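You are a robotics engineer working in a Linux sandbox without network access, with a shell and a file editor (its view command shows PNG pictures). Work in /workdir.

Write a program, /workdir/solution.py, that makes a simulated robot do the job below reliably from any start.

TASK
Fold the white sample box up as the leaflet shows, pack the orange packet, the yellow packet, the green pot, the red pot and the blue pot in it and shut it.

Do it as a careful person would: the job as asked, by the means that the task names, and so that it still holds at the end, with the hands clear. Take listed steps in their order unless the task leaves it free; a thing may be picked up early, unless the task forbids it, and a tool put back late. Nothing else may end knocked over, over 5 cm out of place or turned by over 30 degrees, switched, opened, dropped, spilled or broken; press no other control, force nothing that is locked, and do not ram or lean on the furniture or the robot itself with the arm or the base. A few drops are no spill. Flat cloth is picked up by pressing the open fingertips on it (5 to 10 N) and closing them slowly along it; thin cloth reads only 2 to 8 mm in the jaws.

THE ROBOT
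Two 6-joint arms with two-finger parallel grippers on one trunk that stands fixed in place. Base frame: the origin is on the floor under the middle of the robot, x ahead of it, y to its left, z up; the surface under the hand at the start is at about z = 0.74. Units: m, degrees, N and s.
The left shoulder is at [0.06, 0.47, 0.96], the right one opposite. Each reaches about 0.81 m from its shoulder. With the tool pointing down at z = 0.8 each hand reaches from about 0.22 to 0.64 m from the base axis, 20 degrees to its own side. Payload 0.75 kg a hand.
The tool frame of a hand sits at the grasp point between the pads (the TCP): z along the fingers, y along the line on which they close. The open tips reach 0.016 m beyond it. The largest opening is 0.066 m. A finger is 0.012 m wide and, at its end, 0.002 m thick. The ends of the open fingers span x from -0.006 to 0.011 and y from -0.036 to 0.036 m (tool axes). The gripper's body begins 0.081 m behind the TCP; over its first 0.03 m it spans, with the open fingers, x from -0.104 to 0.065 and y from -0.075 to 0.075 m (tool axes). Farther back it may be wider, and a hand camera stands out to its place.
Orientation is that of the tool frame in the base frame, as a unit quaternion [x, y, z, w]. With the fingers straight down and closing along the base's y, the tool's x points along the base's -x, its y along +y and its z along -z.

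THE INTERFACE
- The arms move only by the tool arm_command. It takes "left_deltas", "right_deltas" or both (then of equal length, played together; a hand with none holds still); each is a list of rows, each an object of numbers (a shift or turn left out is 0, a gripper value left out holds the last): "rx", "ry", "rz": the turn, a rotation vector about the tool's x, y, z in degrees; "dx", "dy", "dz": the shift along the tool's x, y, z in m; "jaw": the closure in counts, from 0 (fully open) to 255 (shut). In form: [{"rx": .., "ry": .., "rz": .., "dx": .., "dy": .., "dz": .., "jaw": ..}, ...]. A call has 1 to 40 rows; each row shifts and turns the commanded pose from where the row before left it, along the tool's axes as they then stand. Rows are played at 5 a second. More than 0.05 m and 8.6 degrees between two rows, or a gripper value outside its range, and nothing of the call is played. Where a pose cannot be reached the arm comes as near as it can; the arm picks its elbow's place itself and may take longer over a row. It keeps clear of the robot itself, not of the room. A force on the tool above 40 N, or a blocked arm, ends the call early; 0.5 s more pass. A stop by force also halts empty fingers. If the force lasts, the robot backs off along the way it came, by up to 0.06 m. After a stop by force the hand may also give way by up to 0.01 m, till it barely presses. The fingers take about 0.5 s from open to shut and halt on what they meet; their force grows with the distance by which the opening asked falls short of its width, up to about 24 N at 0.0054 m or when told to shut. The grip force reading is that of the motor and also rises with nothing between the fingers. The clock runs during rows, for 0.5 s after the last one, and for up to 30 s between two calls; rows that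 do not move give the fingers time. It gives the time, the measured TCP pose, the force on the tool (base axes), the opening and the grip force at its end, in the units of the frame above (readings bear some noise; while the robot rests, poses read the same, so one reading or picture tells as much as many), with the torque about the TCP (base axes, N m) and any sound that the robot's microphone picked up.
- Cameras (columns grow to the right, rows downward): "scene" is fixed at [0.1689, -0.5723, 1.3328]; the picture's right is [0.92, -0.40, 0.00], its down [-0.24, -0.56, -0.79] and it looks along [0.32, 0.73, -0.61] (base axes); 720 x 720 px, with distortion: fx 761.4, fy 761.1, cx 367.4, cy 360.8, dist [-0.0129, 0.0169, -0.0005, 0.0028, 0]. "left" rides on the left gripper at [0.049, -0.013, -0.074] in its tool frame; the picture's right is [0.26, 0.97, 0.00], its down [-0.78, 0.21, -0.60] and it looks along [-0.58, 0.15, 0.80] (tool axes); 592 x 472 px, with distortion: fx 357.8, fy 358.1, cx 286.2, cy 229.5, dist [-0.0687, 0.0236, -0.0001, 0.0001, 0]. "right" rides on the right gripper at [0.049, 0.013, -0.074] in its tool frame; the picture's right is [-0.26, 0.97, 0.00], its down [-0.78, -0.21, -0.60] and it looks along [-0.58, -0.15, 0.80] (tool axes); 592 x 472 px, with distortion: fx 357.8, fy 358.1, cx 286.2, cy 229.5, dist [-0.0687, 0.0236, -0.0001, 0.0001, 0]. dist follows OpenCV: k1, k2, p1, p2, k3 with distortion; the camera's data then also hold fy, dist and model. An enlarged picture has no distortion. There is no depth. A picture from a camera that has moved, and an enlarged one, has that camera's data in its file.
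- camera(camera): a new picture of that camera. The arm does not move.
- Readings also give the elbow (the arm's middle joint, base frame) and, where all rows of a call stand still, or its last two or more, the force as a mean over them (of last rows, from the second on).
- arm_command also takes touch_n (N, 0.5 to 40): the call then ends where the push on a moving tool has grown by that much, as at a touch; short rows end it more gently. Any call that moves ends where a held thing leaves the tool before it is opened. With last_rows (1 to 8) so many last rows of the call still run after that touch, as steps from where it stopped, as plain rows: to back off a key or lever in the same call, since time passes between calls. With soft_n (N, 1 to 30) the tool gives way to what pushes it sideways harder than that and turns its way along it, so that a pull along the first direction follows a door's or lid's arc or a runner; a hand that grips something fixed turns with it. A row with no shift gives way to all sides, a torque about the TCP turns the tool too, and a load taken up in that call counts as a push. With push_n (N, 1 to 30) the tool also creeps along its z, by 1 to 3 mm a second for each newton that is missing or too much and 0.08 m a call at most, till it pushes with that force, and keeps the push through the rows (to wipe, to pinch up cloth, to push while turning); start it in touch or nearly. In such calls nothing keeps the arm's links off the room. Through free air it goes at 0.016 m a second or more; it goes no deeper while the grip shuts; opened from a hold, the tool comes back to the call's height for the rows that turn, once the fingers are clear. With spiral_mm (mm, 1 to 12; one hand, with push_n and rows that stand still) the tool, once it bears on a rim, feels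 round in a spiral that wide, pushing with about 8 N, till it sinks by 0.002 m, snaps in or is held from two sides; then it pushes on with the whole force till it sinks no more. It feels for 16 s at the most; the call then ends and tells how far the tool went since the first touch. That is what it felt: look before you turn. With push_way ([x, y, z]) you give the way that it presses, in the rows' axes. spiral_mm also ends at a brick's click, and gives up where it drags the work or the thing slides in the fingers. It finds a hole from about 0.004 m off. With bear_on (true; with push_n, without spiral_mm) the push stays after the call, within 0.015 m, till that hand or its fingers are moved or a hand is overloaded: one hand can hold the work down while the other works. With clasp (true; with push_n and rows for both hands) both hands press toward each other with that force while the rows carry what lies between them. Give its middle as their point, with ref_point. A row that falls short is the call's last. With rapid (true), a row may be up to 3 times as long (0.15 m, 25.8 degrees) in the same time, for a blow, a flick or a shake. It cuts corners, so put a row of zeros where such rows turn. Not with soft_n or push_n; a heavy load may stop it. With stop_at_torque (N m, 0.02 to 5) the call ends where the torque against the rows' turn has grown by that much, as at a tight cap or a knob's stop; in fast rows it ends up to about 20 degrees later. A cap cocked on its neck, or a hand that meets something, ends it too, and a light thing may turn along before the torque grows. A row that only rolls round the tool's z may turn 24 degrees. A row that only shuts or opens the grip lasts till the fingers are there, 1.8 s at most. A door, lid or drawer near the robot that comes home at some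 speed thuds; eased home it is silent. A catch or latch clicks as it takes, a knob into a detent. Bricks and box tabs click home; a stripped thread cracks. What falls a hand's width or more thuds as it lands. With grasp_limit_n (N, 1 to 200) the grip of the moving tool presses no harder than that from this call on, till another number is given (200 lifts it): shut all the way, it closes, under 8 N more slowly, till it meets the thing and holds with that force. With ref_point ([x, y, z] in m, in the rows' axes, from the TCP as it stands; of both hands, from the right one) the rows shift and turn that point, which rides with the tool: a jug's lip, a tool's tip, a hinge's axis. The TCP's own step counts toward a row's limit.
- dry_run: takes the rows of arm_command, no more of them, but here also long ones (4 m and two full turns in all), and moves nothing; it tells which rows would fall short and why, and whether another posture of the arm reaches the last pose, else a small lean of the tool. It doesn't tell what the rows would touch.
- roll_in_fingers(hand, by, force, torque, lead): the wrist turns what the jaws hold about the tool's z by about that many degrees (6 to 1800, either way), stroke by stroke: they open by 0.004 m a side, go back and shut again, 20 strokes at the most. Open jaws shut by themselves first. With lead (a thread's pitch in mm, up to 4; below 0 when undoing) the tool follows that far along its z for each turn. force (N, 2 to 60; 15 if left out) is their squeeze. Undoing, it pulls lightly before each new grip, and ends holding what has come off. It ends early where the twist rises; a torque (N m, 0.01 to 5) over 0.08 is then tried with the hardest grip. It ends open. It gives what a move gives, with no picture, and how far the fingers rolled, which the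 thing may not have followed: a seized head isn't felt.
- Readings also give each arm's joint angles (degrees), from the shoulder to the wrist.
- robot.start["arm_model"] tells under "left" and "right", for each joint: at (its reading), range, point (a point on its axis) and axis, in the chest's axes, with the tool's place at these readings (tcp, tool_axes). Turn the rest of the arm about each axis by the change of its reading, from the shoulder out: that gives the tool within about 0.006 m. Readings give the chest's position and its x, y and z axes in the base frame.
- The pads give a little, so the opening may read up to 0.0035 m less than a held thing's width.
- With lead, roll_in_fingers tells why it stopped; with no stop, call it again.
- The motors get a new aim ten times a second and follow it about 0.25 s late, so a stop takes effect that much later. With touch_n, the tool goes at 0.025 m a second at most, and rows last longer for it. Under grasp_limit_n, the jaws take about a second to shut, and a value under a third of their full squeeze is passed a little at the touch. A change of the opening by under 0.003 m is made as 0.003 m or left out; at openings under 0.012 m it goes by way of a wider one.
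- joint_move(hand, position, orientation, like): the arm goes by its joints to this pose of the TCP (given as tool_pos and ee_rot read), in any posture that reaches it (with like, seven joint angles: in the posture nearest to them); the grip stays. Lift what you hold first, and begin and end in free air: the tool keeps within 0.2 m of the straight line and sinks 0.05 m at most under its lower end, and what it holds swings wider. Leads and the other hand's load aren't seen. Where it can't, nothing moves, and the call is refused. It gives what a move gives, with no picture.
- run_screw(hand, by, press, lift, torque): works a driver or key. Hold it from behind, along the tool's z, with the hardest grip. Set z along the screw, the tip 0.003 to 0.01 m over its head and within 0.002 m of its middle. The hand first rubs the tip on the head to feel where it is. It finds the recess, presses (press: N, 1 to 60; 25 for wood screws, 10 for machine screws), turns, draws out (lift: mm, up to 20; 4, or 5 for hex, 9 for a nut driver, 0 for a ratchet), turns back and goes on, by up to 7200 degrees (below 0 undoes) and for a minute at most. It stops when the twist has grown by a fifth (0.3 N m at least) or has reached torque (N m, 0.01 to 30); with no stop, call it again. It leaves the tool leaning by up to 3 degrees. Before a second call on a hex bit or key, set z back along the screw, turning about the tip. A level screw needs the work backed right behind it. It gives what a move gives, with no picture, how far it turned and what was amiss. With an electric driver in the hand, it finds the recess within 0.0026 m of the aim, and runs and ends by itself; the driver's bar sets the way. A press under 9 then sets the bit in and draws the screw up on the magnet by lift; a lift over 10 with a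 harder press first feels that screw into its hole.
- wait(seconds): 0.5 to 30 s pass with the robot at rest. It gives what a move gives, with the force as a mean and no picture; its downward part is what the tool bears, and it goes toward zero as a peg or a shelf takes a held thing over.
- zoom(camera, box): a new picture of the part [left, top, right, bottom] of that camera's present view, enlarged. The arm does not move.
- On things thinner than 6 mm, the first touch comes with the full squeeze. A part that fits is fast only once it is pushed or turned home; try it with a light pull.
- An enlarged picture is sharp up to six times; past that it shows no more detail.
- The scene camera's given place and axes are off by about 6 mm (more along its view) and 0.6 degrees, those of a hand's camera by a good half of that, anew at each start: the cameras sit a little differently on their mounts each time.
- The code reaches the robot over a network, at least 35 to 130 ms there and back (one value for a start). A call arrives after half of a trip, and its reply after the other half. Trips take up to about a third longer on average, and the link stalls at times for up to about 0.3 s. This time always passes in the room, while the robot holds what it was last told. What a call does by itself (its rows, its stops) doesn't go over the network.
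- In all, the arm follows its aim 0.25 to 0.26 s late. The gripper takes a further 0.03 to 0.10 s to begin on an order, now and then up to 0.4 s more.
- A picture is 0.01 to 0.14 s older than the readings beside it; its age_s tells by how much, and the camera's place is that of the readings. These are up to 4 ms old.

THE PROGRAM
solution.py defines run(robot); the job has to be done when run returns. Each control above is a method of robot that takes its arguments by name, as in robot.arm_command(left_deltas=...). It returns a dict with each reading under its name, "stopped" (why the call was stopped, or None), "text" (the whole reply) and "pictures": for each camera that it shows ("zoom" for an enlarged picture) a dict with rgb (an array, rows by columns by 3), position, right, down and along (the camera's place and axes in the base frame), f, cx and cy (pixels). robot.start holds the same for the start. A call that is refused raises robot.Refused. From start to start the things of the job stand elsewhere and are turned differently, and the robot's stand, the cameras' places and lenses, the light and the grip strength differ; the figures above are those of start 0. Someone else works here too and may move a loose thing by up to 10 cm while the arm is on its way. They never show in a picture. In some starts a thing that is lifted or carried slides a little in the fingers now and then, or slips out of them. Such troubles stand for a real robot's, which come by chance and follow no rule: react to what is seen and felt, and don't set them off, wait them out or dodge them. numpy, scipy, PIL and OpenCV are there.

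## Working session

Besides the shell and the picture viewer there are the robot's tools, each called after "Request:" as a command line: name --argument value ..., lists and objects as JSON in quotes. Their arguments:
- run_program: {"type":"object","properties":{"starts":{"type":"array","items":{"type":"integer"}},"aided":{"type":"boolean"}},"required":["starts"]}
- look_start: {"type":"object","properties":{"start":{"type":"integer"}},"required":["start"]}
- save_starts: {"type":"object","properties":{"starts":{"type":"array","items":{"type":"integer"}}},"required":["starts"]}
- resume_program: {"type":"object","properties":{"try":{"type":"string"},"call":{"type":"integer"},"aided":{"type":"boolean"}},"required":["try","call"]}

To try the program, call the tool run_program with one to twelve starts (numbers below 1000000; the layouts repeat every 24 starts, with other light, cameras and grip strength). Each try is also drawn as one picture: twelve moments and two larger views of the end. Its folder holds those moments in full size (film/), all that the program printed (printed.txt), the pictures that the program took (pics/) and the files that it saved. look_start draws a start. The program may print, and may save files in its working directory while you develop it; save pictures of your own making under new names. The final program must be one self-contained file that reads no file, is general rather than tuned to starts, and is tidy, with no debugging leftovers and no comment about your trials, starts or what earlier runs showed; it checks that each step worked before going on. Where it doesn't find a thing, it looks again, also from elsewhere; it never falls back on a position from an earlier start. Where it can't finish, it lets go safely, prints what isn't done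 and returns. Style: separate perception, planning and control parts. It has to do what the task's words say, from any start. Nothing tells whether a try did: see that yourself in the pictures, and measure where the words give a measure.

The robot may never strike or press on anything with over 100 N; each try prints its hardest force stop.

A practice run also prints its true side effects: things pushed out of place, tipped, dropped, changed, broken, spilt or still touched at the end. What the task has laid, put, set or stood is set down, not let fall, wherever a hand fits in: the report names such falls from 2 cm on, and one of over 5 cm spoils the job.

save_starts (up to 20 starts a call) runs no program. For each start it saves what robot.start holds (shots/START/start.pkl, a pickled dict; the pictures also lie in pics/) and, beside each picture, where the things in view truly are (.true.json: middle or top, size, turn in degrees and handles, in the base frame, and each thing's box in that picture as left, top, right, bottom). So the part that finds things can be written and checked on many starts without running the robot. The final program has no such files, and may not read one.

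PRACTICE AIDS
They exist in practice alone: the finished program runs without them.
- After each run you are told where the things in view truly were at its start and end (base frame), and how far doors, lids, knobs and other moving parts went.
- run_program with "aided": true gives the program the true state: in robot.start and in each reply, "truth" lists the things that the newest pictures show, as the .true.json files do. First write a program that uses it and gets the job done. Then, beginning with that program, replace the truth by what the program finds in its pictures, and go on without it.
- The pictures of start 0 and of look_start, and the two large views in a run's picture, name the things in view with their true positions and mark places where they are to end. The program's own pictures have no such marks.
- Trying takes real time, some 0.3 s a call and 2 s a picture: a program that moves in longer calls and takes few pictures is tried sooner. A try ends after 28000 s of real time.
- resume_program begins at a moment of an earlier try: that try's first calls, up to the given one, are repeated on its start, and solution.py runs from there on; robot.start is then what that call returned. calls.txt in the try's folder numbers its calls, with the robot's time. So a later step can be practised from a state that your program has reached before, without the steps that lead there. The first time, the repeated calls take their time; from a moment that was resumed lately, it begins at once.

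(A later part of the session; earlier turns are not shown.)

```bash
cd /workdir; cat p/40_plan.py
```

```text
# =====================================================================================
# Planning
# =====================================================================================

PARK = {"left": pose([330, 400, 1030], pointing_down(-10)), "right": pose([330, -380, 1030], pointing_down(10))}
OWN_SIDE = {"left": 1, "right": -1}
OTHER = {"left": "right", "right": "left"}
WORK_X = 378.0  # here both arms reach every crease, clear of the robot's deck


def strain(hand, T):
    """How far a pose lies beyond what the arm takes with ease; 0 or less is good."""
    q = inverse(hand, T)
    return max(np.linalg.norm(wrist_offset(hand, T)) - 580, 3 * np.max(JOINT_RANGE[:, 0] + 4 - q), 3 * np.max(q - JOINT_RANGE[:, 1] + 4))


def within_reach(hand, T):
    """The pose, drawn toward the shoulder as far as need be."""
    wrist = wrist_offset(hand, T)
    level = np.linalg.norm(wrist[:2])
    return pose(-max(0, level - np.sqrt(585**2 - wrist[2]**2)) * unit(wrist * [1, 1, 0])) @ T


def raised(T, height):
    return pose(height * Z) @ T


def hand_balls(width):
    """Balls (x, y, z, radius) that fill the fingers and the gripper's body."""
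    balls = [(x, y, -93, 13) for x in (-14, 14) for y in range(-62, 63, 31)] + [(52, 0, -82, 18), (-80, 0, -105, 28)]
    for back in np.arange(0, 90, 6.0):
        radius, half = min(1 + 0.21 * back, 10), min(6 + 0.42 * back, 25)
        balls += [(2 + k * (half - radius), side * (width / 2 + radius), 16 - back, radius) for k in (-1, 0, 1) for side in (-1, 1)]
    return np.array(balls)


def clearance(T, width, items, box=None, shifts=np.zeros((1, 3))):
    """The room between the hand and the items and box walls, for each shift of the pose."""
    balls = hand_balls(width)
    points = (apply(T, balls[:, :3]) + shifts[:, None]).reshape(-1, 3)
    distances = [item.distance(points) for item in items] + [np.full(len(points), 50.0)]
    if box is not None:
        distances.append(box.distance(points, [name for name in CREASES if box.angles[name] > 10]))
    return (np.min(distances, axis=0).reshape(len(shifts), -1) - balls[:, 3]).min(1)


# -------------------------------------------------------------------------------- looking

def viewpoint(hand, eye, target):
    """The tool pose that puts the hand's camera at the eye, with the target in plain sight before the fingers."""
    way = np.subtract(target, eye)
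    lean = np.clip(np.degrees(np.arccos(-unit(way)[2])) - 20, -10, 40)
    R = pointing_down(bearing(way) - 14 * OWN_SIDE[hand], lean, bearing(way))
    return within_reach(hand, tool_at(eye, R, np.array([49, -13 * OWN_SIDE[hand], -74])))


def survey_poses(hand, box):
    """Poses of many wrist postures from which a hand sees its half of the flat blank."""
    side, target = OWN_SIDE[hand], apply(box.frame(), [0, -70 + 100 * OWN_SIDE[hand], 0])
    ahead = bearing(target - SHOULDER[hand])
    for yaw, lean, toward, height in ((0, 0, 0, 210), (-70, 10, 0, 160), (-30, 30, 70, 120), (40, 30, -70, 140),
                                      (80, 10, 0, 120), (0, 35, 0, 180), (10, -15, 0, 100)):
        R = pointing_down(ahead + side * yaw, lean, ahead + side * toward)
        sight = R @ [-0.58, 0, 0.8]
        point = target - sight * height / max(-sight[2], 0.6)
        yield within_reach(hand, pose([np.clip(point[0], 280, 450), point[1], TABLE + height], R))


def crease_watch(hand, name):
    """Where the camera should be, and what it should aim at, to see a crease's panel from inside (box axes)."""
    panel = PANELS[name]
    middle = panel.hinge + 20 * Z
    if panel.outward[0]:
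        return middle - 105 * panel.outward + 90 * OWN_SIDE[hand] * Y, middle - 105 * panel.outward
    return middle - 90 * panel.outward - 90 * X, middle - 50 * panel.outward


# -------------------------------------------------------------------------------- folding

class Straddle:
    """Tool poses with the fingers on both sides of a crease, in that crease's axes."""

    def __init__(self, hand, crease, along=0.0, lean=0.0):
        self.hand, self.crease, self.along, self.lean = hand, crease, along, lean
        self.outer = 1 if crease[0, 0] * OWN_SIDE[hand] + 0.5 * crease[1, 0] > 0 else -1

    def at(self, finger, out, up, roll, width):
        """finger: +1 places the outer fingertip, -1 the inner one, 0 the point between them."""
        axes = turn(Y, -roll) @ turn(X, self.lean) @ pointing_down(-90 * self.outer)
        corner = 5 * abs(sin(self.lean)) * np.array([-sin(roll), 0, cos(roll)])
        return self.crease @ tool_at(np.array([out, self.along, up]) + corner, axes, fingertip(finger * self.outer, width))

    def holding(self, radius, angle):
        """With the panel between the fingers, folded to that angle."""
        return self.at(0, radius * cos(angle), CARD / 2 + radius * sin(angle), angle - 90, 0)

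    def spanning(self, inner, outer):
        """The pose and the opening that put both fingertips at these points (out, up)."""
        span = np.subtract(outer, inner)
        return self.at(-1, *inner, bearing(span), np.hypot(*span)), np.hypot(*span)


def straddles(hands, box, name, reach):
    crease = box.crease(name)
    return [Straddle(hand, crease, along, lean) for hand in hands for along in np.linspace(-reach, reach, 9) for lean in range(-24, 25, 4)]


def plan_fold(box, name, hands, items):
    """The easiest way to stand over a crease, with room for the outer finger beside the items."""

    def cost(straddle):
        start, end = (straddle.at(-1, PANELS[name].depth - 58, 3, roll, OPEN) for roll in (-6, 46))
        return (max(0, 15 + strain(straddle.hand, start), 15 + strain(straddle.hand, end)) + 0.2 * abs(straddle.lean)
                + 0.1 * abs(straddle.along) + 3 * max(0, 4 - clearance(start, OPEN, items)[0]))

    return min(straddles(hands, box, name, 24 if name.endswith("wing") else 56), key=cost)


def plan_haul(box, place):
    """The easiest hold on the raised far side by which to slide the box to a place: at its start and its end."""

    def ends(straddle):
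        return straddle, Straddle(straddle.hand, box.changed(place=place).crease("far side"), straddle.along, straddle.lean)

    def cost(straddle):
        worst = max(strain(s.hand, s.holding(22, box.angles["far side"])) for s in ends(straddle))
        return max(0, 15 + worst) + 0.2 * abs(straddle.lean) + 0.1 * abs(straddle.along)

    return ends(min(straddles(HANDS, box, "far side", 50), key=cost))


def work_place(box):
    """A place square before the robot, with the lid no farther to the right than it lies now."""
    return np.array([WORK_X, np.clip(apply(box.frame(), RIM_POINTS)[:, 1].min() - RIM_POINTS[:, 1].min(), 0, 90), 0])


def ear_pose(hand, box, name, angle, follow, lean, height, width, behind):
    """The pose with one fingertip behind an ear that stands at an angle, and the jaws turned to follow it."""
    hinge, F = PANELS[name].hinge, box.frame()
    radial, inward = (lambda a: np.sign(hinge) * [-sin(a), cos(a), 0]), (lambda a: np.sign(hinge) * [-cos(a), -sin(a), 0])
    R = pointing_down(bearing(-radial(follow)), lean, -90 * OWN_SIDE[hand])
    point = [np.sign(hinge[0]) * 103, hinge[1], height + 2.4 * sin(angle)] + (PANELS[name].depth - 9.5) * radial(angle)
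    return F @ tool_at(point - behind * inward(angle), R, fingertip(-np.sign(R[:, 1] @ inward(follow)), width))


def on_inner_wall(angles, distance, outside=0.0):
    """A point (out, up from the front crease) on the inner wall, for these angles of the front's three creases."""
    ways = [np.array([cos(a), sin(a)]) for a in [*np.cumsum(angles), sum(angles) - 90]]
    return np.array([0, CARD / 2]) + np.array([48.1, 6.8, distance, outside]) @ ways


def from_front(box, v, z, lean, edge):
    """The left hand leaning in over the front wall, with an edge of its fingertips at (v, z)."""
    return box.frame() @ tool_at([0, v, z], pointing_down(-90, lean, -90), np.array([edge, 0, 16]))


def from_behind(box, point, lean):
    """The right hand leaning in from behind the lid, with the upper edge of its fingertips at a point."""
    return tool_at(point, box.frame()[:3, :3] @ pointing_down(90, lean, 90), np.array([-1, 0, 16]))


def on_lid(box, back, lid, distance, lean=55, outside=0.0):
    """The right hand's fingertips on the lid's outer face, at that distance from its hinge."""
    frame = box.changed({"back wall": back, "lid": lid}).frame("lid")
    return from_behind(box, apply(frame, [0, PANELS["lid"].hinge[1] - distance, -outside]), lean)


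# -------------------------------------------------------------------------------- packing

PACKED_AREA = np.array([[-88.0, -63.0], [88.0, 60.0]])  # clear of the wings and the flap that come down beside it
SLOTS = [(56, 33), (-56, 33), (56, -36), (-56, -36), (0, -2)]
STAGING = {"left": (20, 145), "right": (10, -195)}
NUDGES = np.array([(u, v, 0.0) for u in range(-8, 9, 4) for v in range(-8, 9, 4)])


def packed(box, item, margin=0.0):
    outline = apply(inv(box.frame()), item.outline())[:, :2]
    return np.all((outline >= PACKED_AREA[0] + margin) & (outline <= PACKED_AREA[1] - margin))


def hold_pose(point, heading, lean):
    return tool_at(point + 16 * Z, pointing_down(heading, lean, heading), np.array([2.5, 0, 7]))


class Carry:
    """How one hand takes an item and where it sets it down. The offset is its heading less the item's yaw."""

    def __init__(self, hand, item, offset, lean):
        self.hand, self.item, self.offset, self.lean = hand, item, offset, lean
        self.skew = 0 if item.round else abs((offset + 45) % 90 - 45)
        self.width = POT_WIDTH if item.round else PACKET[1 - round(offset / 90) % 2]
        self.goal, self.cost = None, np.inf

    def pose_at(self, item):
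        return hold_pose(item.point, item.yaw + self.offset, self.lean)

    def trouble(self, item, width, box, others, shifts=np.zeros((1, 3))):
        """The cost of standing over the item: strain, and lack of room, also toward whatever stands behind it."""
        T = self.pose_at(item)
        stretch = 3 * max(0, strain(self.hand, T)) + 0.02 * abs(inverse(self.hand, T)[5])
        if stretch > 40:
            return np.full(len(shifts), np.inf)
        balls = hand_balls(width)
        ahead = (apply(T, balls[:, :3]) - item.point) @ [0.86, 0, -0.52] + balls[:, 3]
        behind = 36 - ahead.max() if item.point[0] > WORK_X + 140 else np.inf
        return stretch + 4 * np.maximum(0, 4 - np.minimum(clearance(T, width, others, box, shifts), behind))


def grasps(item, box, others, leans, skews):
    """For each hand, lean and width of grip, the best way to take the item, with its cost."""
    offsets = range(0, 360, 15) if item.round else [k + skew for k in range(0, 360, 90) for skew in skews]
    best = {}
    for hand, lean, offset in itertools.product(HANDS, leans, offsets):
        carry = Carry(hand, item, offset, lean)
        cost = carry.trouble(item, OPEN, box, others)[0] + 0.2 * lean + 0.8 * carry.skew + 5 * (carry.width > 50)
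        if cost < best.get((hand, lean, carry.width), (60, None))[0]:
            best[hand, lean, carry.width] = cost, carry
    return best.values()


def plan_packing(item, box, others):
    """The best way to carry the item straight into a free slot; None if there is no good one."""
    carries, shifts = [], NUDGES @ box.frame()[:3, :3].T
    for cost, carry in grasps(item, box, others, range(0, 25, 6), [0]):
        for slot, yaw in itertools.product(SLOTS, range(0, 360, 30 if item.round else 90)):
            goal = Item(item.name, apply(box.frame(), [*slot, CARD]), box.place[2] + yaw - carry.offset)
            if any(np.linalg.norm(other.point - goal.point) < 35 for other in others):
                continue
            costs = carry.trouble(goal, carry.width + 6, box, others, shifts) + 0.1 * np.linalg.norm(NUDGES, axis=1)
            costs += cost - 0.15 * slot[1] * OWN_SIDE[carry.hand] - 0.03 * slot[0]
            for k in np.argsort(costs):
                moved = Item(item.name, goal.point + shifts[k], goal.yaw)
                if costs[k] >= min(carry.cost, 35):
                    break
                if packed(box, moved, 2) and all(other.distance(moved.outline()).min() > 4 for other in others):
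                    carry.goal, carry.cost = moved, costs[k]
        carries += [carry] * (carry.goal is not None)
    return min(carries, key=lambda carry: carry.cost, default=None)


def plan_shifting(item, box, others, point_for):
    """The best way to set the item down, turned anyhow, at the point given for the hand that takes it."""
    carries = []
    for cost, carry in grasps(item, box, others, range(0, 49, 6), range(-24, 25, 12)):
        for turned in range(-90, 91, 15):
            goal = Item(item.name, point_for(carry.hand), item.yaw + turned)
            total = cost + carry.trouble(goal, carry.width + 10, box, others)[0] + 0.03 * abs(turned)
            if total < carry.cost:
                carry.goal, carry.cost = goal, total
        carries += [carry] * (carry.goal is not None)
    return min(carries, key=lambda carry: carry.cost, default=None)


def staging_point(box, hand):
    point = apply(box.frame(), [*STAGING[hand], 0])
    return np.array([*point[:2], box.surface(point)])


def overlap(item, place):
    """How far the item stands within the room that folding the box at this place takes."""
    outline = apply(inv(on_table(place)), item.outline())
    margins = {"far side": -12, "far front ear": -12, "far back ear": -12, "far wing": 14}
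    return max(margins.get(name, 5) - panel.distance(outline).min() for name, panel in PANELS.items())


def spot_aside(item, place, others):
    """The nearest point, away from the robot, where the item is out of the way and apart from the others."""
    spots = [Item(item.name, item.point + [x, y, 0], item.yaw) for x in range(0, 160, 4) for y in range(-60, 61, 15)]
    spots = [spot for spot in spots if overlap(spot, place) < -4]
    crowding = [max([0] + [72 - np.linalg.norm(spot.point - other.point) for other in others]) for spot in spots]
    return spots[np.argmin([np.abs(spot.point - item.point) @ [1, 1.5, 0] + 5 * crowd for spot, crowd in zip(spots, crowding)])].point
```

```bash
cd /workdir; cat p/50_ctl.py
```

```text
# =====================================================================================
# Control
# =====================================================================================

JOINT_FRICTION = np.array([0.08, 0.62, 0.42, 0.12, 0.15, 0.10])  # lag of each joint, degrees
JOINT_SAG = np.array([0.0, -0.45, -0.2, 0.1, 0.1, -0.1])
JOINT_STIFFNESS = np.array([62, 250, 180, 45, 70, 15]) * 1000.0  # N mm / rad
ROW_TIME, ROWS_PER_CALL, FULL_GRIP = 0.2, 40, 200


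class Setback(Exception):
    """A step did not go as planned."""


class To:
    """A waypoint of one hand: pose, finger opening and push (a number pushes down); what is left out stays."""

    def __init__(self, pose=None, width=None, push=None, rows=1):
        self.pose, self.width, self.rows = pose, width, rows
        self.push = -push * Z if np.isscalar(push) else push


def pause(seconds):
    return To(rows=max(1, round(seconds / ROW_TIME)))


class Servo:
    """One arm's errors of reading and of following, and the rows that make up for them."""

    def __init__(self, hand, reply):
        self.hand = hand
        self.errors = np.zeros(15)  # joint offsets, camera mount twist, base shift
        self.trim, self.nudge, self.drag = JOINT_SAG.copy(), np.zeros(6), np.zeros(6)
        self.push, self.mount = np.zeros(3), np.eye(4)
        self.read(reply)
        self.width = self.opening
        self.goal, self.goal_joints = self.pose, self.joints
        self.sent = self.target = self.reading

    def read(self, reply):
        rotation = Rotation.from_quat(reply[self.hand + "_ee_rot"]).as_matrix()
        self.reading = pose(1000 * np.array(reply[self.hand + "_tool_pos"]), rotation)
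        self.joints = inverse(self.hand, self.reading)
        self.opening = 1000 * reply[self.hand + "_grip_width"]
        self.grip = reply[self.hand + "_grasp_force"]
        self.force = np.array(reply[self.hand + "_contact_force"])

    @property
    def pose(self):
        return true_pose(self.hand, self.joints, self.errors)

    def order(self, goal):
        """The pose to command, so that the tool truly comes to the goal and pushes as asked."""
        q = inverse(self.hand, pose(-self.errors[12:]) @ goal) - self.errors[:6]
        step = wrap(q - self.goal_joints)
        self.nudge *= np.exp(-np.abs(step[:3]).max() / 3)
        self.drag = np.clip(self.drag + step / 0.12, -1, 1)
        self.goal, self.goal_joints = goal, q
        bend = np.degrees(self.push @ jacobian(self.hand, q) / JOINT_STIFFNESS) if self.push.any() else np.zeros(6)
        self.drag = np.where(np.abs(bend) > 1.5 * JOINT_FRICTION, np.sign(bend), self.drag)
        return forward(self.hand, q + self.trim + self.nudge + JOINT_FRICTION * self.drag + bend)

    def aim(self, goal, width, push, moved):
        """The order and the jaw value of the next row."""
        if moved:
            self.push = push
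            self.target = self.order(goal)
        if width is None:
            return self.target, {}
        self.width = width
        return self.target, {"jaw": int(round(np.clip(255 * (1 - width / OPEN), 0, 255)))}

    def row(self, target, jaw):
        step = twist_of(inv(self.sent) @ target)
        if np.abs(step).max() < 1e-3:
            return jaw or {"dx": 0.0}
        step *= min(1.0, 49 / (np.linalg.norm(step[:3]) + 1e-9), 8.5 / (np.linalg.norm(step[3:]) + 1e-9))
        self.sent = self.sent @ twist(step)
        return dict(zip(("dx", "dy", "dz", "rx", "ry", "rz"), map(float, step / [1000, 1000, 1000, 1, 1, 1]))) | jaw

    def correct(self):
        """Takes the remaining position error into the next orders."""
        error = np.zeros(6)
        reach = jacobian(self.hand, self.goal_joints)[:, :3]
        error[:3] = np.degrees(np.linalg.solve(reach.T @ reach + 400 * np.eye(3), reach.T @ self.miss()))
        error = np.clip(error, -1.5, 1.5)
        self.trim += 0.4 * error
        self.nudge = 0.4 * error + 0.6 * self.nudge
        self.drag = np.clip(self.drag + error / 0.25, -1, 1)

    def bearing_down(self, reading):
        """The push with which a hand that stands on something comes to this upward force reading."""
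        return self.push - np.clip(reading - self.force[2], -12, 10) * Z

    def miss(self):
        return self.goal[:3, 3] - self.pose[:3, 3]

    def restart(self):
        """After a call that ended early, the robot goes on from where the tool stands."""
        self.push, self.goal_joints = np.zeros(3), self.joints
        self.sent = self.target = self.order(self.pose)


class Arm(Servo):
    """The moves of one arm, while the other holds still."""

    def __init__(self, hand, body):
        super().__init__(hand, body.reply)
        self.body = body

    def move(self, *way, **options):
        self.body.move(**{self.hand: way}, **options)

    def travel(self, goal, width=OPEN):
        """Goes straight through free air, turning the wrist the way round that its joints allow."""
        start = self.goal
        q0, q1 = inverse(self.hand, start), inverse(self.hand, goal)
        count = int(np.ceil(max(np.abs(q1 - q0).max() / 45, 1)))
        way = [within_reach(self.hand, pose(blend(start, goal, share)[:3, 3], forward(self.hand, q0 + share * (q1 - q0))[:3, :3]))
               for share in np.arange(1, count) / count]
        self.move(*way, To(goal, width), speed=220, swing=42, grip=None if width is None else FULL_GRIP, carrying=width is None)

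    def come_down(self, goal, width, height=80):
        """Travels to above a pose in free air, comes down to it and settles there."""
        self.travel(within_reach(self.hand, raised(goal, height)), width)
        self.move(goal, To())
        self.settle()

    def leave(self, *way, **options):
        """Follows a way out into free air, and there gives its order anew as an absolute pose."""
        self.move(*way, **options)
        self.body.call("joint_move", hand=self.hand, position=(self.target[:3, 3] / 1000).tolist(),
                       orientation=Rotation.from_matrix(self.target[:3, :3]).as_quat().tolist())
        self.sent = self.target

    def lift_off(self, height=90):
        self.leave(To(push=0, rows=2), within_reach(self.hand, raised(self.goal, height)))

    def settle(self, tolerance=1.5, tries=4, **options):
        """Works a hand that hangs free onto its goal against sag and friction."""
        for _ in range(tries):
            if np.linalg.norm(self.miss()) < tolerance:
                break
            self.correct()
            self.move(self.goal, To(), **options)

    def insist(self, limit, directions=np.eye(3), tolerance=1.0, tries=2):
        """Pushes harder, up to a limit, till a hand that meets resistance is at its goal in these directions."""
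        for _ in range(tries):
            miss = directions @ self.miss()
            if np.linalg.norm(miss) < tolerance:
                break
            J = directions @ jacobian(self.hand, self.goal_joints)
            push = self.push + np.linalg.solve(J / JOINT_STIFFNESS @ J.T, miss) @ directions
            self.move(To(push=push * min(1.0, limit / np.linalg.norm(push)), rows=2), To())

    def bear_down(self, reading):
        """Changes the downward push of a hand that stands on something till the force reads as asked."""
        if abs(self.force[2] - reading) > 2:
            self.move(To(push=self.bearing_down(reading)), To())

    def pin(self, goal, width, force=20):
        """Holds the box down with the fingertips, till lift_off."""
        self.come_down(raised(goal, 12), width, 105)
        self.move(raised(goal, 2), To(goal, push=force, rows=3), To(), speed=30)

    def view(self):
        shot = self.body.call("camera", camera=self.hand)["pictures"][self.hand]
        self.mount = inv(self.reading) @ camera_pose(shot)
        return View(shot, true_camera(self.hand, self.joints, self.mount, self.errors))

    def view_from(self, goal):
        self.travel(goal)
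        return self.view()


class Body:
    """Plays waypoints on both arms."""

    def __init__(self, robot):
        self.robot, self.reply = robot, robot.start
        self.arms = {hand: Arm(hand, self) for hand in HANDS}
        self.clicks = 0
        self.calls = 0  #dev

    def __getitem__(self, hand):
        return self.arms[hand]

    def call(self, name, **arguments):
        self.calls += 1  #dev
        try:
            self.reply = getattr(self.robot, name)(**arguments)
        except self.robot.Refused as refusal:
            self.give_up(str(refusal))
        self.clicks += self.reply["text"].count("click")
        debug_reply(self, name)  #dev
        for arm in self.arms.values():
            if arm.hand + "_tool_pos" in self.reply:
                arm.read(self.reply)
        return self.reply

    def give_up(self, reason):
        for arm in self.arms.values():
            arm.restart()
        raise Setback(reason)

    def move(self, speed=150.0, swing=35.0, grip=None, carrying=False, **ways):
        """Each hand follows its list of waypoints; the n-th ones of both are reached together."""
        ways = {hand: [w if isinstance(w, To) else To(w) for w in way] for hand, way in ways.items()}
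        rows = {hand: [] for hand in ways}
        for points in itertools.zip_longest(*ways.values(), fillvalue=To()):
            count = max(self.rows_for(self[hand], to, speed, swing) for hand, to in zip(ways, points))
            for hand, to in zip(ways, points):
                rows[hand] += self.rows_to(self[hand], to, count)
        if any(jaw for r in rows.values() for _, jaw in r):  # the arm follows a row later than the fingers do
            rows = {hand: list(zip([t for t, _ in r] + [r[-1][0]], [{}] + [jaw for _, jaw in r])) for hand, r in rows.items()}
        self.play(rows, carrying, {} if grip is None else {"grasp_limit_n": grip})

    def play(self, rows, carrying, options):
        """Sends the rows. When the robot drops its orders at a lost hold, they are taken up again."""
        while any(rows.values()):
            before = {hand: self[hand].force for hand in HANDS}
            part = {hand + "_deltas": [self[hand].row(*row) for row in r[:ROWS_PER_CALL]] for hand, r in rows.items()}
            reply = self.call("arm_command", **part, **options)
            stop = reply["stopped"] or ""
            lost = "left the tool" in stop and not carrying
            if (stop and not lost) or "out of reach" in reply["text"]:
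                self.give_up(stop or "a pose was out of reach")
            played = int(re.search(r"\d+", stop).group()) if lost else ROWS_PER_CALL
            slack = any(np.linalg.norm(self[hand].force - before[hand]) > 12 for hand in HANDS if hand not in rows)
            rows = {hand: r[played:] for hand, r in rows.items()}
            if lost or slack:
                print('   REANCHOR',lost,slack)  #dev
                count = max(2, *map(len, rows.values()))
                for hand, arm in self.arms.items():
                    arm.sent = arm.reading
                    rows[hand] = (rows.get(hand, []) + [(arm.target, {})] * count)[:count]

    @staticmethod
    def rows_for(arm, to, speed, swing):
        if to.pose is None:
            return to.rows
        step = twist_of(inv(arm.goal) @ to.pose)
        seconds = max(np.linalg.norm(step[:3]) / speed, np.linalg.norm(step[3:]) / swing)
        return max(to.rows, int(np.ceil(seconds / ROW_TIME - 1e-6)))

    @staticmethod
    def rows_to(arm, to, count):
        start, width, push = arm.goal, arm.width, arm.push
        moved = to.pose is not None or to.push is not None
        rows = []
        for share in np.arange(1, count + 1) / count:
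            rows.append(arm.aim(start if to.pose is None else blend(start, to.pose, share),
                                None if to.width is None else width + share * (to.width - width),
                                push if to.push is None else push + share * (to.push - push), moved))
        return rows

    def wait(self, seconds):
        self.call("wait", seconds=seconds)
```

```bash
cd /workdir; cat p/60_skills.py
```

```text
# ---------------------------------------------------------------------- strokes on the card

class Fold:
    """Strokes that fold a panel up: the inner fingertip stands on its parent, the outer one works its free edge."""

    def __init__(self, arm, straddle, depth, angle):
        self.arm, self.straddle, self.depth, self.angle = arm, straddle, depth, angle
        self.inner = 0.0

    def at(self, roll, width, up=3.0):
        return self.straddle.at(-1, self.inner, up, roll, width)

    def tip(self, finger):
        return apply(inv(self.straddle.crease) @ self.arm.pose, fingertip(finger * self.straddle.outer, self.arm.opening))

    def tell(self, tag):  #dev
        say(self.arm, tag, self.straddle.crease, -self.straddle.outer)  #dev

    def stand(self, inner, roll, width, brace):
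        """Sets the inner fingertip down on the parent panel, with the outer one beyond the free edge."""
        self.inner = inner
        self.arm.come_down(self.at(roll, width, 13 + self.depth * sin(self.angle)), width, 45)
        self.arm.move(self.at(roll, width, 9), To(), speed=70)
        self.arm.settle()
        self.arm.move(self.at(roll, width), To(push=self.straddle.crease[:3, :3] @ [-brace, 0, -16], rows=3), To(), speed=25)

    def let_go(self, roll):
        width = self.arm.width = self.arm.opening
        self.inner = self.tip(-1)[0]
        self.arm.leave(To(self.at(roll - 2, width + 4), width + 4, push=12), To(self.at(roll - 10, OPEN, 5), OPEN, push=0, rows=3),
                       self.at(5, OPEN, 70))

    def prise(self):
        """Lifts a panel that lies flat, by nipping its edge with the outer fingertip level on the table."""
        arm, width, gap = self.arm, min(OPEN, self.depth + 22), 6
        self.stand(self.depth + gap - width, 1, width, 3)
        arm.bear_down(28)
        span, floor = self.tip(1) - self.tip(-1), self.tip(-1)[2]
        self.tell('B')  #dev
        arm.move(self.at(-2.6, width), To(self.straddle.at(1, self.inner + width, 0, -6, width), rows=2), To(), swing=10)
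        level = bearing([width, self.tip(1)[2] - floor]) - bearing(span[::2]) + 1.1
        print('   level %.2f floor %.2f table %.2f' % (level, floor, self.tip(1)[2]))  #dev
        arm.move(To(self.at(level, width), rows=2), To(), swing=10)
        arm.move(To(self.at(level, width - gap), width - gap - 7, rows=4), pause(0.4), grip=12)
        self.tell('pinch')  #dev
        width = arm.opening
        arm.move(To(self.at(2, width), width - 8, push=arm.bearing_down(22), rows=2), *[self.at(roll, width) for roll in (6, 10, 14)], swing=20)
        self.tell('roll14')  #dev
        arm.move(*[To(self.at(roll, arm.opening), push=arm.bearing_down(24)) for roll in (19, 24)], swing=20, grip=9)
        self.tell('roll24')  #dev
        arm.body.wait(3)
        self.let_go(24)

    def roll_up(self):
        """Takes an edge that stands a little off the table, and rolls the hand over it."""
        arm, reach = self.arm, self.depth * cos(self.angle)
        width = min(OPEN, reach + 24)
        self.stand(reach + 5 - width, -1, width, 2)
        arm.bear_down(28)
        arm.move(To(self.at(-1, width - 6), width - 14, rows=4), To(), speed=25, grip=9)
        self.tell('pinch')  #dev
        for rolls, grip in (((5, 10, 15, 20), 9), ((26, 32), 7), ((39, 46), 5)):
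            arm.move(*[To(self.at(roll, arm.opening), max(arm.opening - 10, 8), push=arm.bearing_down(23)) for roll in rolls], swing=20, grip=grip)
        self.tell('roll46')  #dev
        arm.body.wait(4)
        self.let_go(46)

    def press_over(self, angle):
        """Draws a raised panel over toward the inner finger, to an angle well past upright, so that it keeps its fold."""
        arm, reach, roll = self.arm, self.depth * cos(self.angle), 42
        inner = -26 if self.depth < 45 else -23
        width = np.clip(reach - inner + 14, 40, OPEN)
        inner = max(inner, reach + 5 - width)
        self.stand(inner, 0, width, 0)
        arm.move(To(self.at(4, 8 - inner), 8 - inner, rows=int(width / 6)), To(), speed=25, grip=24)
        arm.move(*[To(self.at(r, out - inner), out - inner) for r, out in ((16, 6), (29, 5), (roll, 3))], To(), swing=20)
        normal = np.array([sin(angle), -cos(angle)])
        width = (CARD / 2 - normal @ [inner, 2.5]) / (normal @ [cos(roll), sin(roll)])
        arm.move(To(self.at(roll, width), width, push=arm.bearing_down(24), rows=4), pause(2.6))
        self.tell('to%d w%.1f' % (angle, width))  #dev
        arm.leave(To(push=6), To(self.at(roll - 8, 34, 3.5), 34, rows=5), To(self.at(12, 46, 5), 46, push=0, rows=4), self.at(5, 46, 70))


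def pinch(arm, goal, way_in, grip=20):
    """Closes the fingers on the card."""
    arm.come_down(way_in, 34, 45)
    arm.move(goal, To(width=0, rows=2), pause(0.6), speed=60, grip=grip)
    if not 1 < arm.opening < 8:
        raise Setback("the fingers missed the card")


def haul(arm, start, end, angle):
    """Slides the box over the table by its raised far side."""
    pinch(arm, start.holding(22, angle), start.holding(60, angle))
    arm.move(raised(start.holding(22, angle), 1), raised(end.holding(22, angle), 1), To(), speed=60, swing=12)
    arm.settle()
    say(arm, 'hauled', end.crease)  #dev
    arm.leave(To(width=34, rows=3), end.holding(80, angle), grip=FULL_GRIP)


def swing_ear(arm, box, name, top):
    """Swings an ear in, to an angle well past square, so that it keeps its fold."""
    lean = next((lean for lean in (8, 14) if strain(arm.hand, ear_pose(arm.hand, box, name, 90, 90, lean, 16, 20, 0)) < -10), 20)

    def at(angle, behind=1.5, width=None, height=16):
        width = width or np.clip(9 + (130 - angle) / 4, 9, 18)
        return To(ear_pose(arm.hand, box, name, angle, min(angle, top - 12, 134), lean, height, width, behind), width)

    start, wide = max(0, box.angles[name]), 13 + 48 * cos(box.angles[PANELS[name].parent])
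    arm.come_down(at(start, wide, 44, 58).pose, 44, 30)
    arm.move(at(start, wide, 44), at(start, 8), To(), speed=80)
    arm.move(*[at(angle) for angle in np.arange(start + 10, top, 14)], at(top), pause(2), speed=50)
    say(arm, 'top', box.frame())  #dev
    arm.leave(*[at(angle) for angle in np.linspace(top, 85, 4)], at(85, 14, 30), at(85, 14, 30, 85), speed=90)


def crease_front(arm, box):
    """Takes the inner wall by its raised edge, and breaks in the creases of the front wall and the wall's top."""
    straddle = Straddle(arm.hand, box.crease("front wall"))

    def under(out, up):
        return straddle.at(1, out, up, -42, 24)

    def holding(*angles, distance=25):
        return straddle.at(0, *on_inner_wall(angles, distance), sum(angles) - 90, 0)

    arm.come_down(under(111, 14), 24)
    arm.move(under(103, 7), under(83, 7), under(73, 12), under(*on_inner_wall((10, 26, 5), 23, 1.5)), To(), speed=40)
    arm.move(To(holding(16, 27, 5), 0, rows=4), pause(0.6), grip=24)
    say(arm, 'pinch', straddle.crease)  #dev
    if arm.opening < 1:
        raise Setback("the fingers missed the inner wall")
    arm.move(*[holding(angle, 28, 6) for angle in (30, 45, 60, 75)], pause(1), swing=25, speed=80)
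    arm.move(holding(62, 40, 9), holding(48, 55, 12), holding(36, 72, 15), holding(26, 90, 16), pause(2), swing=25, speed=60)
    say(arm, 'bend', straddle.crease)  #dev
    arm.leave(holding(40, 50, 3), To(width=30, rows=2), holding(40, 50, 3, distance=80), speed=70, grip=FULL_GRIP)


def roll_in(arm, box):
    """Pushes the front wall up, rolls the inner wall down over the ears and squeezes both together."""
    straddle = Straddle(arm.hand, box.crease("front wall"))
    angles = np.array([box.angles[name] for name in FRONT])

    def pushing(out, up):
        return straddle.at(-1, out, up, -45, 51)

    def tell(tag):  #dev
        say(arm, tag, straddle.crease, -straddle.outer)  #dev
    arm.travel(pushing(*on_inner_wall(angles, 75, 30)), 51)
    arm.move(pushing(*on_inner_wall(angles, 33, 18)), To())
    arm.settle()
    arm.move(pushing(*on_inner_wall(angles + [3, 2, 1], 33, 3.5)), pushing(*on_inner_wall((56, 58, 3), 28, 3.5)), pushing(-5, 72), To(), speed=60)
    tell('push')  #dev
    for way in (((-11, 66, 2), (-14, 60, 5), (-15, 55, 7), (-15, 52, 9)), ((-15, 56, 3), (-15, 52, 9), (-15, 55, 4))):
        arm.move(*[To(pushing(out, up), push=push, rows=3) for out, up, push in way], To(), speed=30)
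        tell('press')  #dev
    for inner, outer, push, firmly in (((-25, 55), (4.5, 21), 2, False), ((-32, 55), (1, 21), 2, True), ((-32, 50), (1, 21), 6, False),
                                       ((-32, 42), (1, 21), 7, True), ((-31, 32), (2, 19), 6, False), ((-31, 21), (3, 14), 5, False)):
        arm.move(To(*straddle.spanning(inner, outer), push=arm.push * [1, 1, 0] - push * Z, rows=2), To(), speed=30)
        if firmly:
            arm.insist(12, straddle.crease[:3, :2].T, 1.5)
        tell('%d,%d' % inner)  #dev
    for _ in range(3):
        arm.move(To(straddle.at(1, 3, 10, 0, 33), 33, push=0, rows=3), To(), speed=30)
        arm.insist(14, tolerance=2, tries=3)
        arm.move(*[To(straddle.at(1, 1.5, 10, 0, max(width, 9)), width, rows=3) for width in (24, 18, 12, 0)], pause(0.6), grip=FULL_GRIP)
        tell('squeeze')  #dev
        if arm.opening < 11:
            break
    arm.leave(To(width=30, push=0, rows=3), pause(0.4), straddle.at(0, -3.5, 75, 0, 0))


def press_tabs_home(arm, box):
    straddle = Straddle(arm.hand, box.crease("front wall"))
    arm.come_down(straddle.at(0, -4, 62, 0, 0), 0, 18)
    arm.move(straddle.at(0, -4, 53, 0, 0), To(straddle.at(0, -4, 51, 0, 0), push=18, rows=6), pause(0.4), speed=30)
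    say(arm, 'down', straddle.crease)  #dev
    arm.lift_off(40)


def crease_back(arm, box):
    """Lifts the lid by its flap, so that the back wall takes a fold and the lid stays a little off the table."""
    start, flap = box.angles["back wall"], box.angles["flap"]

    def holding(angle, opened=None, radius=24):
        opened = min(0.7 * (angle - start), 42) if opened is None else opened
        return Straddle(arm.hand, box.changed({"back wall": angle}).crease("flap"), -50, 24).holding(radius, flap - opened)

    top = max(angle for angle in range(50, 76, 5) if angle == 50 or strain(arm.hand, holding(angle)) < 5)
    pinch(arm, holding(start), holding(start, radius=50))
    arm.move(*[holding(angle) for angle in np.linspace(start + 10, top, 7)], pause(1), speed=80)
    say(arm, 'lift%d' % top, box.frame())  #dev
    arm.leave(holding(50, 15), holding(28, 0), To(width=30, rows=2), holding(28, 0, 80), speed=80, grip=FULL_GRIP)


def bring_lid_over(arm, box):
    """Gets the fingers under the lid, pushes the back wall up and the lid over, till the wings are in the box."""
    back, lid = box.angles["back wall"], box.angles["lid"]
    if back < 40:
        way = [from_behind(box, apply(box.frame(), [0, v, z]), 55) for v, z in ((-317, 200), (-317, 70), (-287, 40), (-247, 28))]
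    else:
        way = [on_lid(box, back, lid, 120, outside=outside) for outside in (50, 15)]
        way.insert(0, within_reach(arm.hand, raised(way[0], 50)))
    arm.travel(way[0], 50)
    arm.move(*way[1:], To())
    arm.move(*[on_lid(box, angle, max(lid, (angle - 25) / 5.5), 120) for angle in (25, 45, 60, 75, 89) if angle > back], To(), speed=80)
    say(arm, 'up', box.frame())  #dev
    arm.move(*[on_lid(box, 90, *stage) for stage in ((24, 110, 55), (39, 92, 50), (50, 76, 46)) if stage[0] > lid + back - 90], To(), speed=50)
    say(arm, 'ajar', box.frame())  #dev


def tuck_flap(body, box):
    """The left hand leaves the front wall and guides the flap in behind it, while the right one brings the lid down."""
    left, right = body["left"], body["right"]

    def guiding(v, z):
        return from_front(box, v, z, 36, -6)

    left.move(To(push=0, rows=2), from_front(box, 83, 56, 42, 8), from_front(box, 112, 66, 42, 8), To(), speed=60)
    body.move(left=[guiding(105, 80), To()], right=[on_lid(box, 90, 58, 68, 42), on_lid(box, 90, 65, 62, 40), To()], speed=40)
    left.settle()
    right.insist(10)
    glance(left, '65', box)  #dev
    left.move(guiding(64, 80), To(), speed=30)
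    left.insist(8)
    glance(left, 'push', box)  #dev
    for angle, v, z in ((73, 65, 69), (81, 66, 65)):
        body.move(left=[guiding(v, z), To()], right=[on_lid(box, 90, angle, 60, 40), To()], speed=20)
        right.insist(14)
        glance(left, str(angle), box)  #dev
    left.leave(To(guiding(100, 75), push=0), guiding(130, 130), speed=60)
    right.move(To(on_lid(box, 90, 90, 60, 40), push=14, rows=6), To(), speed=20)
    say(right, 'home', box.frame())  #dev
    right.leave(To(push=0, rows=2), on_lid(box, 90, 90, 60, 40, 70), speed=60)


# ------------------------------------------------------------------------ carrying the goods

GOODS_GRIP = 7


def take(arm, carry):
    goal = carry.pose_at(carry.item)
    arm.move(raised(goal, 24), To())
    arm.settle()
    arm.move(goal, To(), speed=50)
    arm.settle(2.5, 2)
    if arm.miss()[2] < -5:
        raise Setback("the fingers came down on something")
    arm.move(To(width=carry.width - 14, rows=4), pause(1), grip=GOODS_GRIP)
    say(arm, 'take %d' % carry.width, carry.item.frame)  #dev
    if not carry.width - 6 < arm.opening < carry.width + 4 + carry.skew / 2:
        raise Setback(f"the fingers missed the {carry.item.name}")


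def deliver(arm, carry, height):
    """Carries the item at that height above the table, sets it down and draws the fingers out."""
    goal, held = carry.pose_at(carry.goal), arm.opening

    def check():
        if arm.opening < min(held, carry.width) - 4:
            raise Setback(f"the {carry.item.name} slipped")

    arm.move(within_reach(arm.hand, raised(arm.goal, height)), speed=100, carrying=True)
    check()
    arm.travel(within_reach(arm.hand, raised(goal, height)), None)
    arm.settle(2.5, carrying=True)
    check()
    arm.move(raised(goal, 7), To(), speed=70, carrying=True)
    arm.settle(carrying=True)
    arm.move(raised(goal, -1.5), To(), speed=25, carrying=True)
    say(arm, 'set', carry.goal.frame)  #dev
    check()
    arm.leave(To(width=min(arm.opening + 8, OPEN), rows=2), pause(0.4), raised(goal, 30), within_reach(arm.hand, raised(goal, 70)), speed=80)
```

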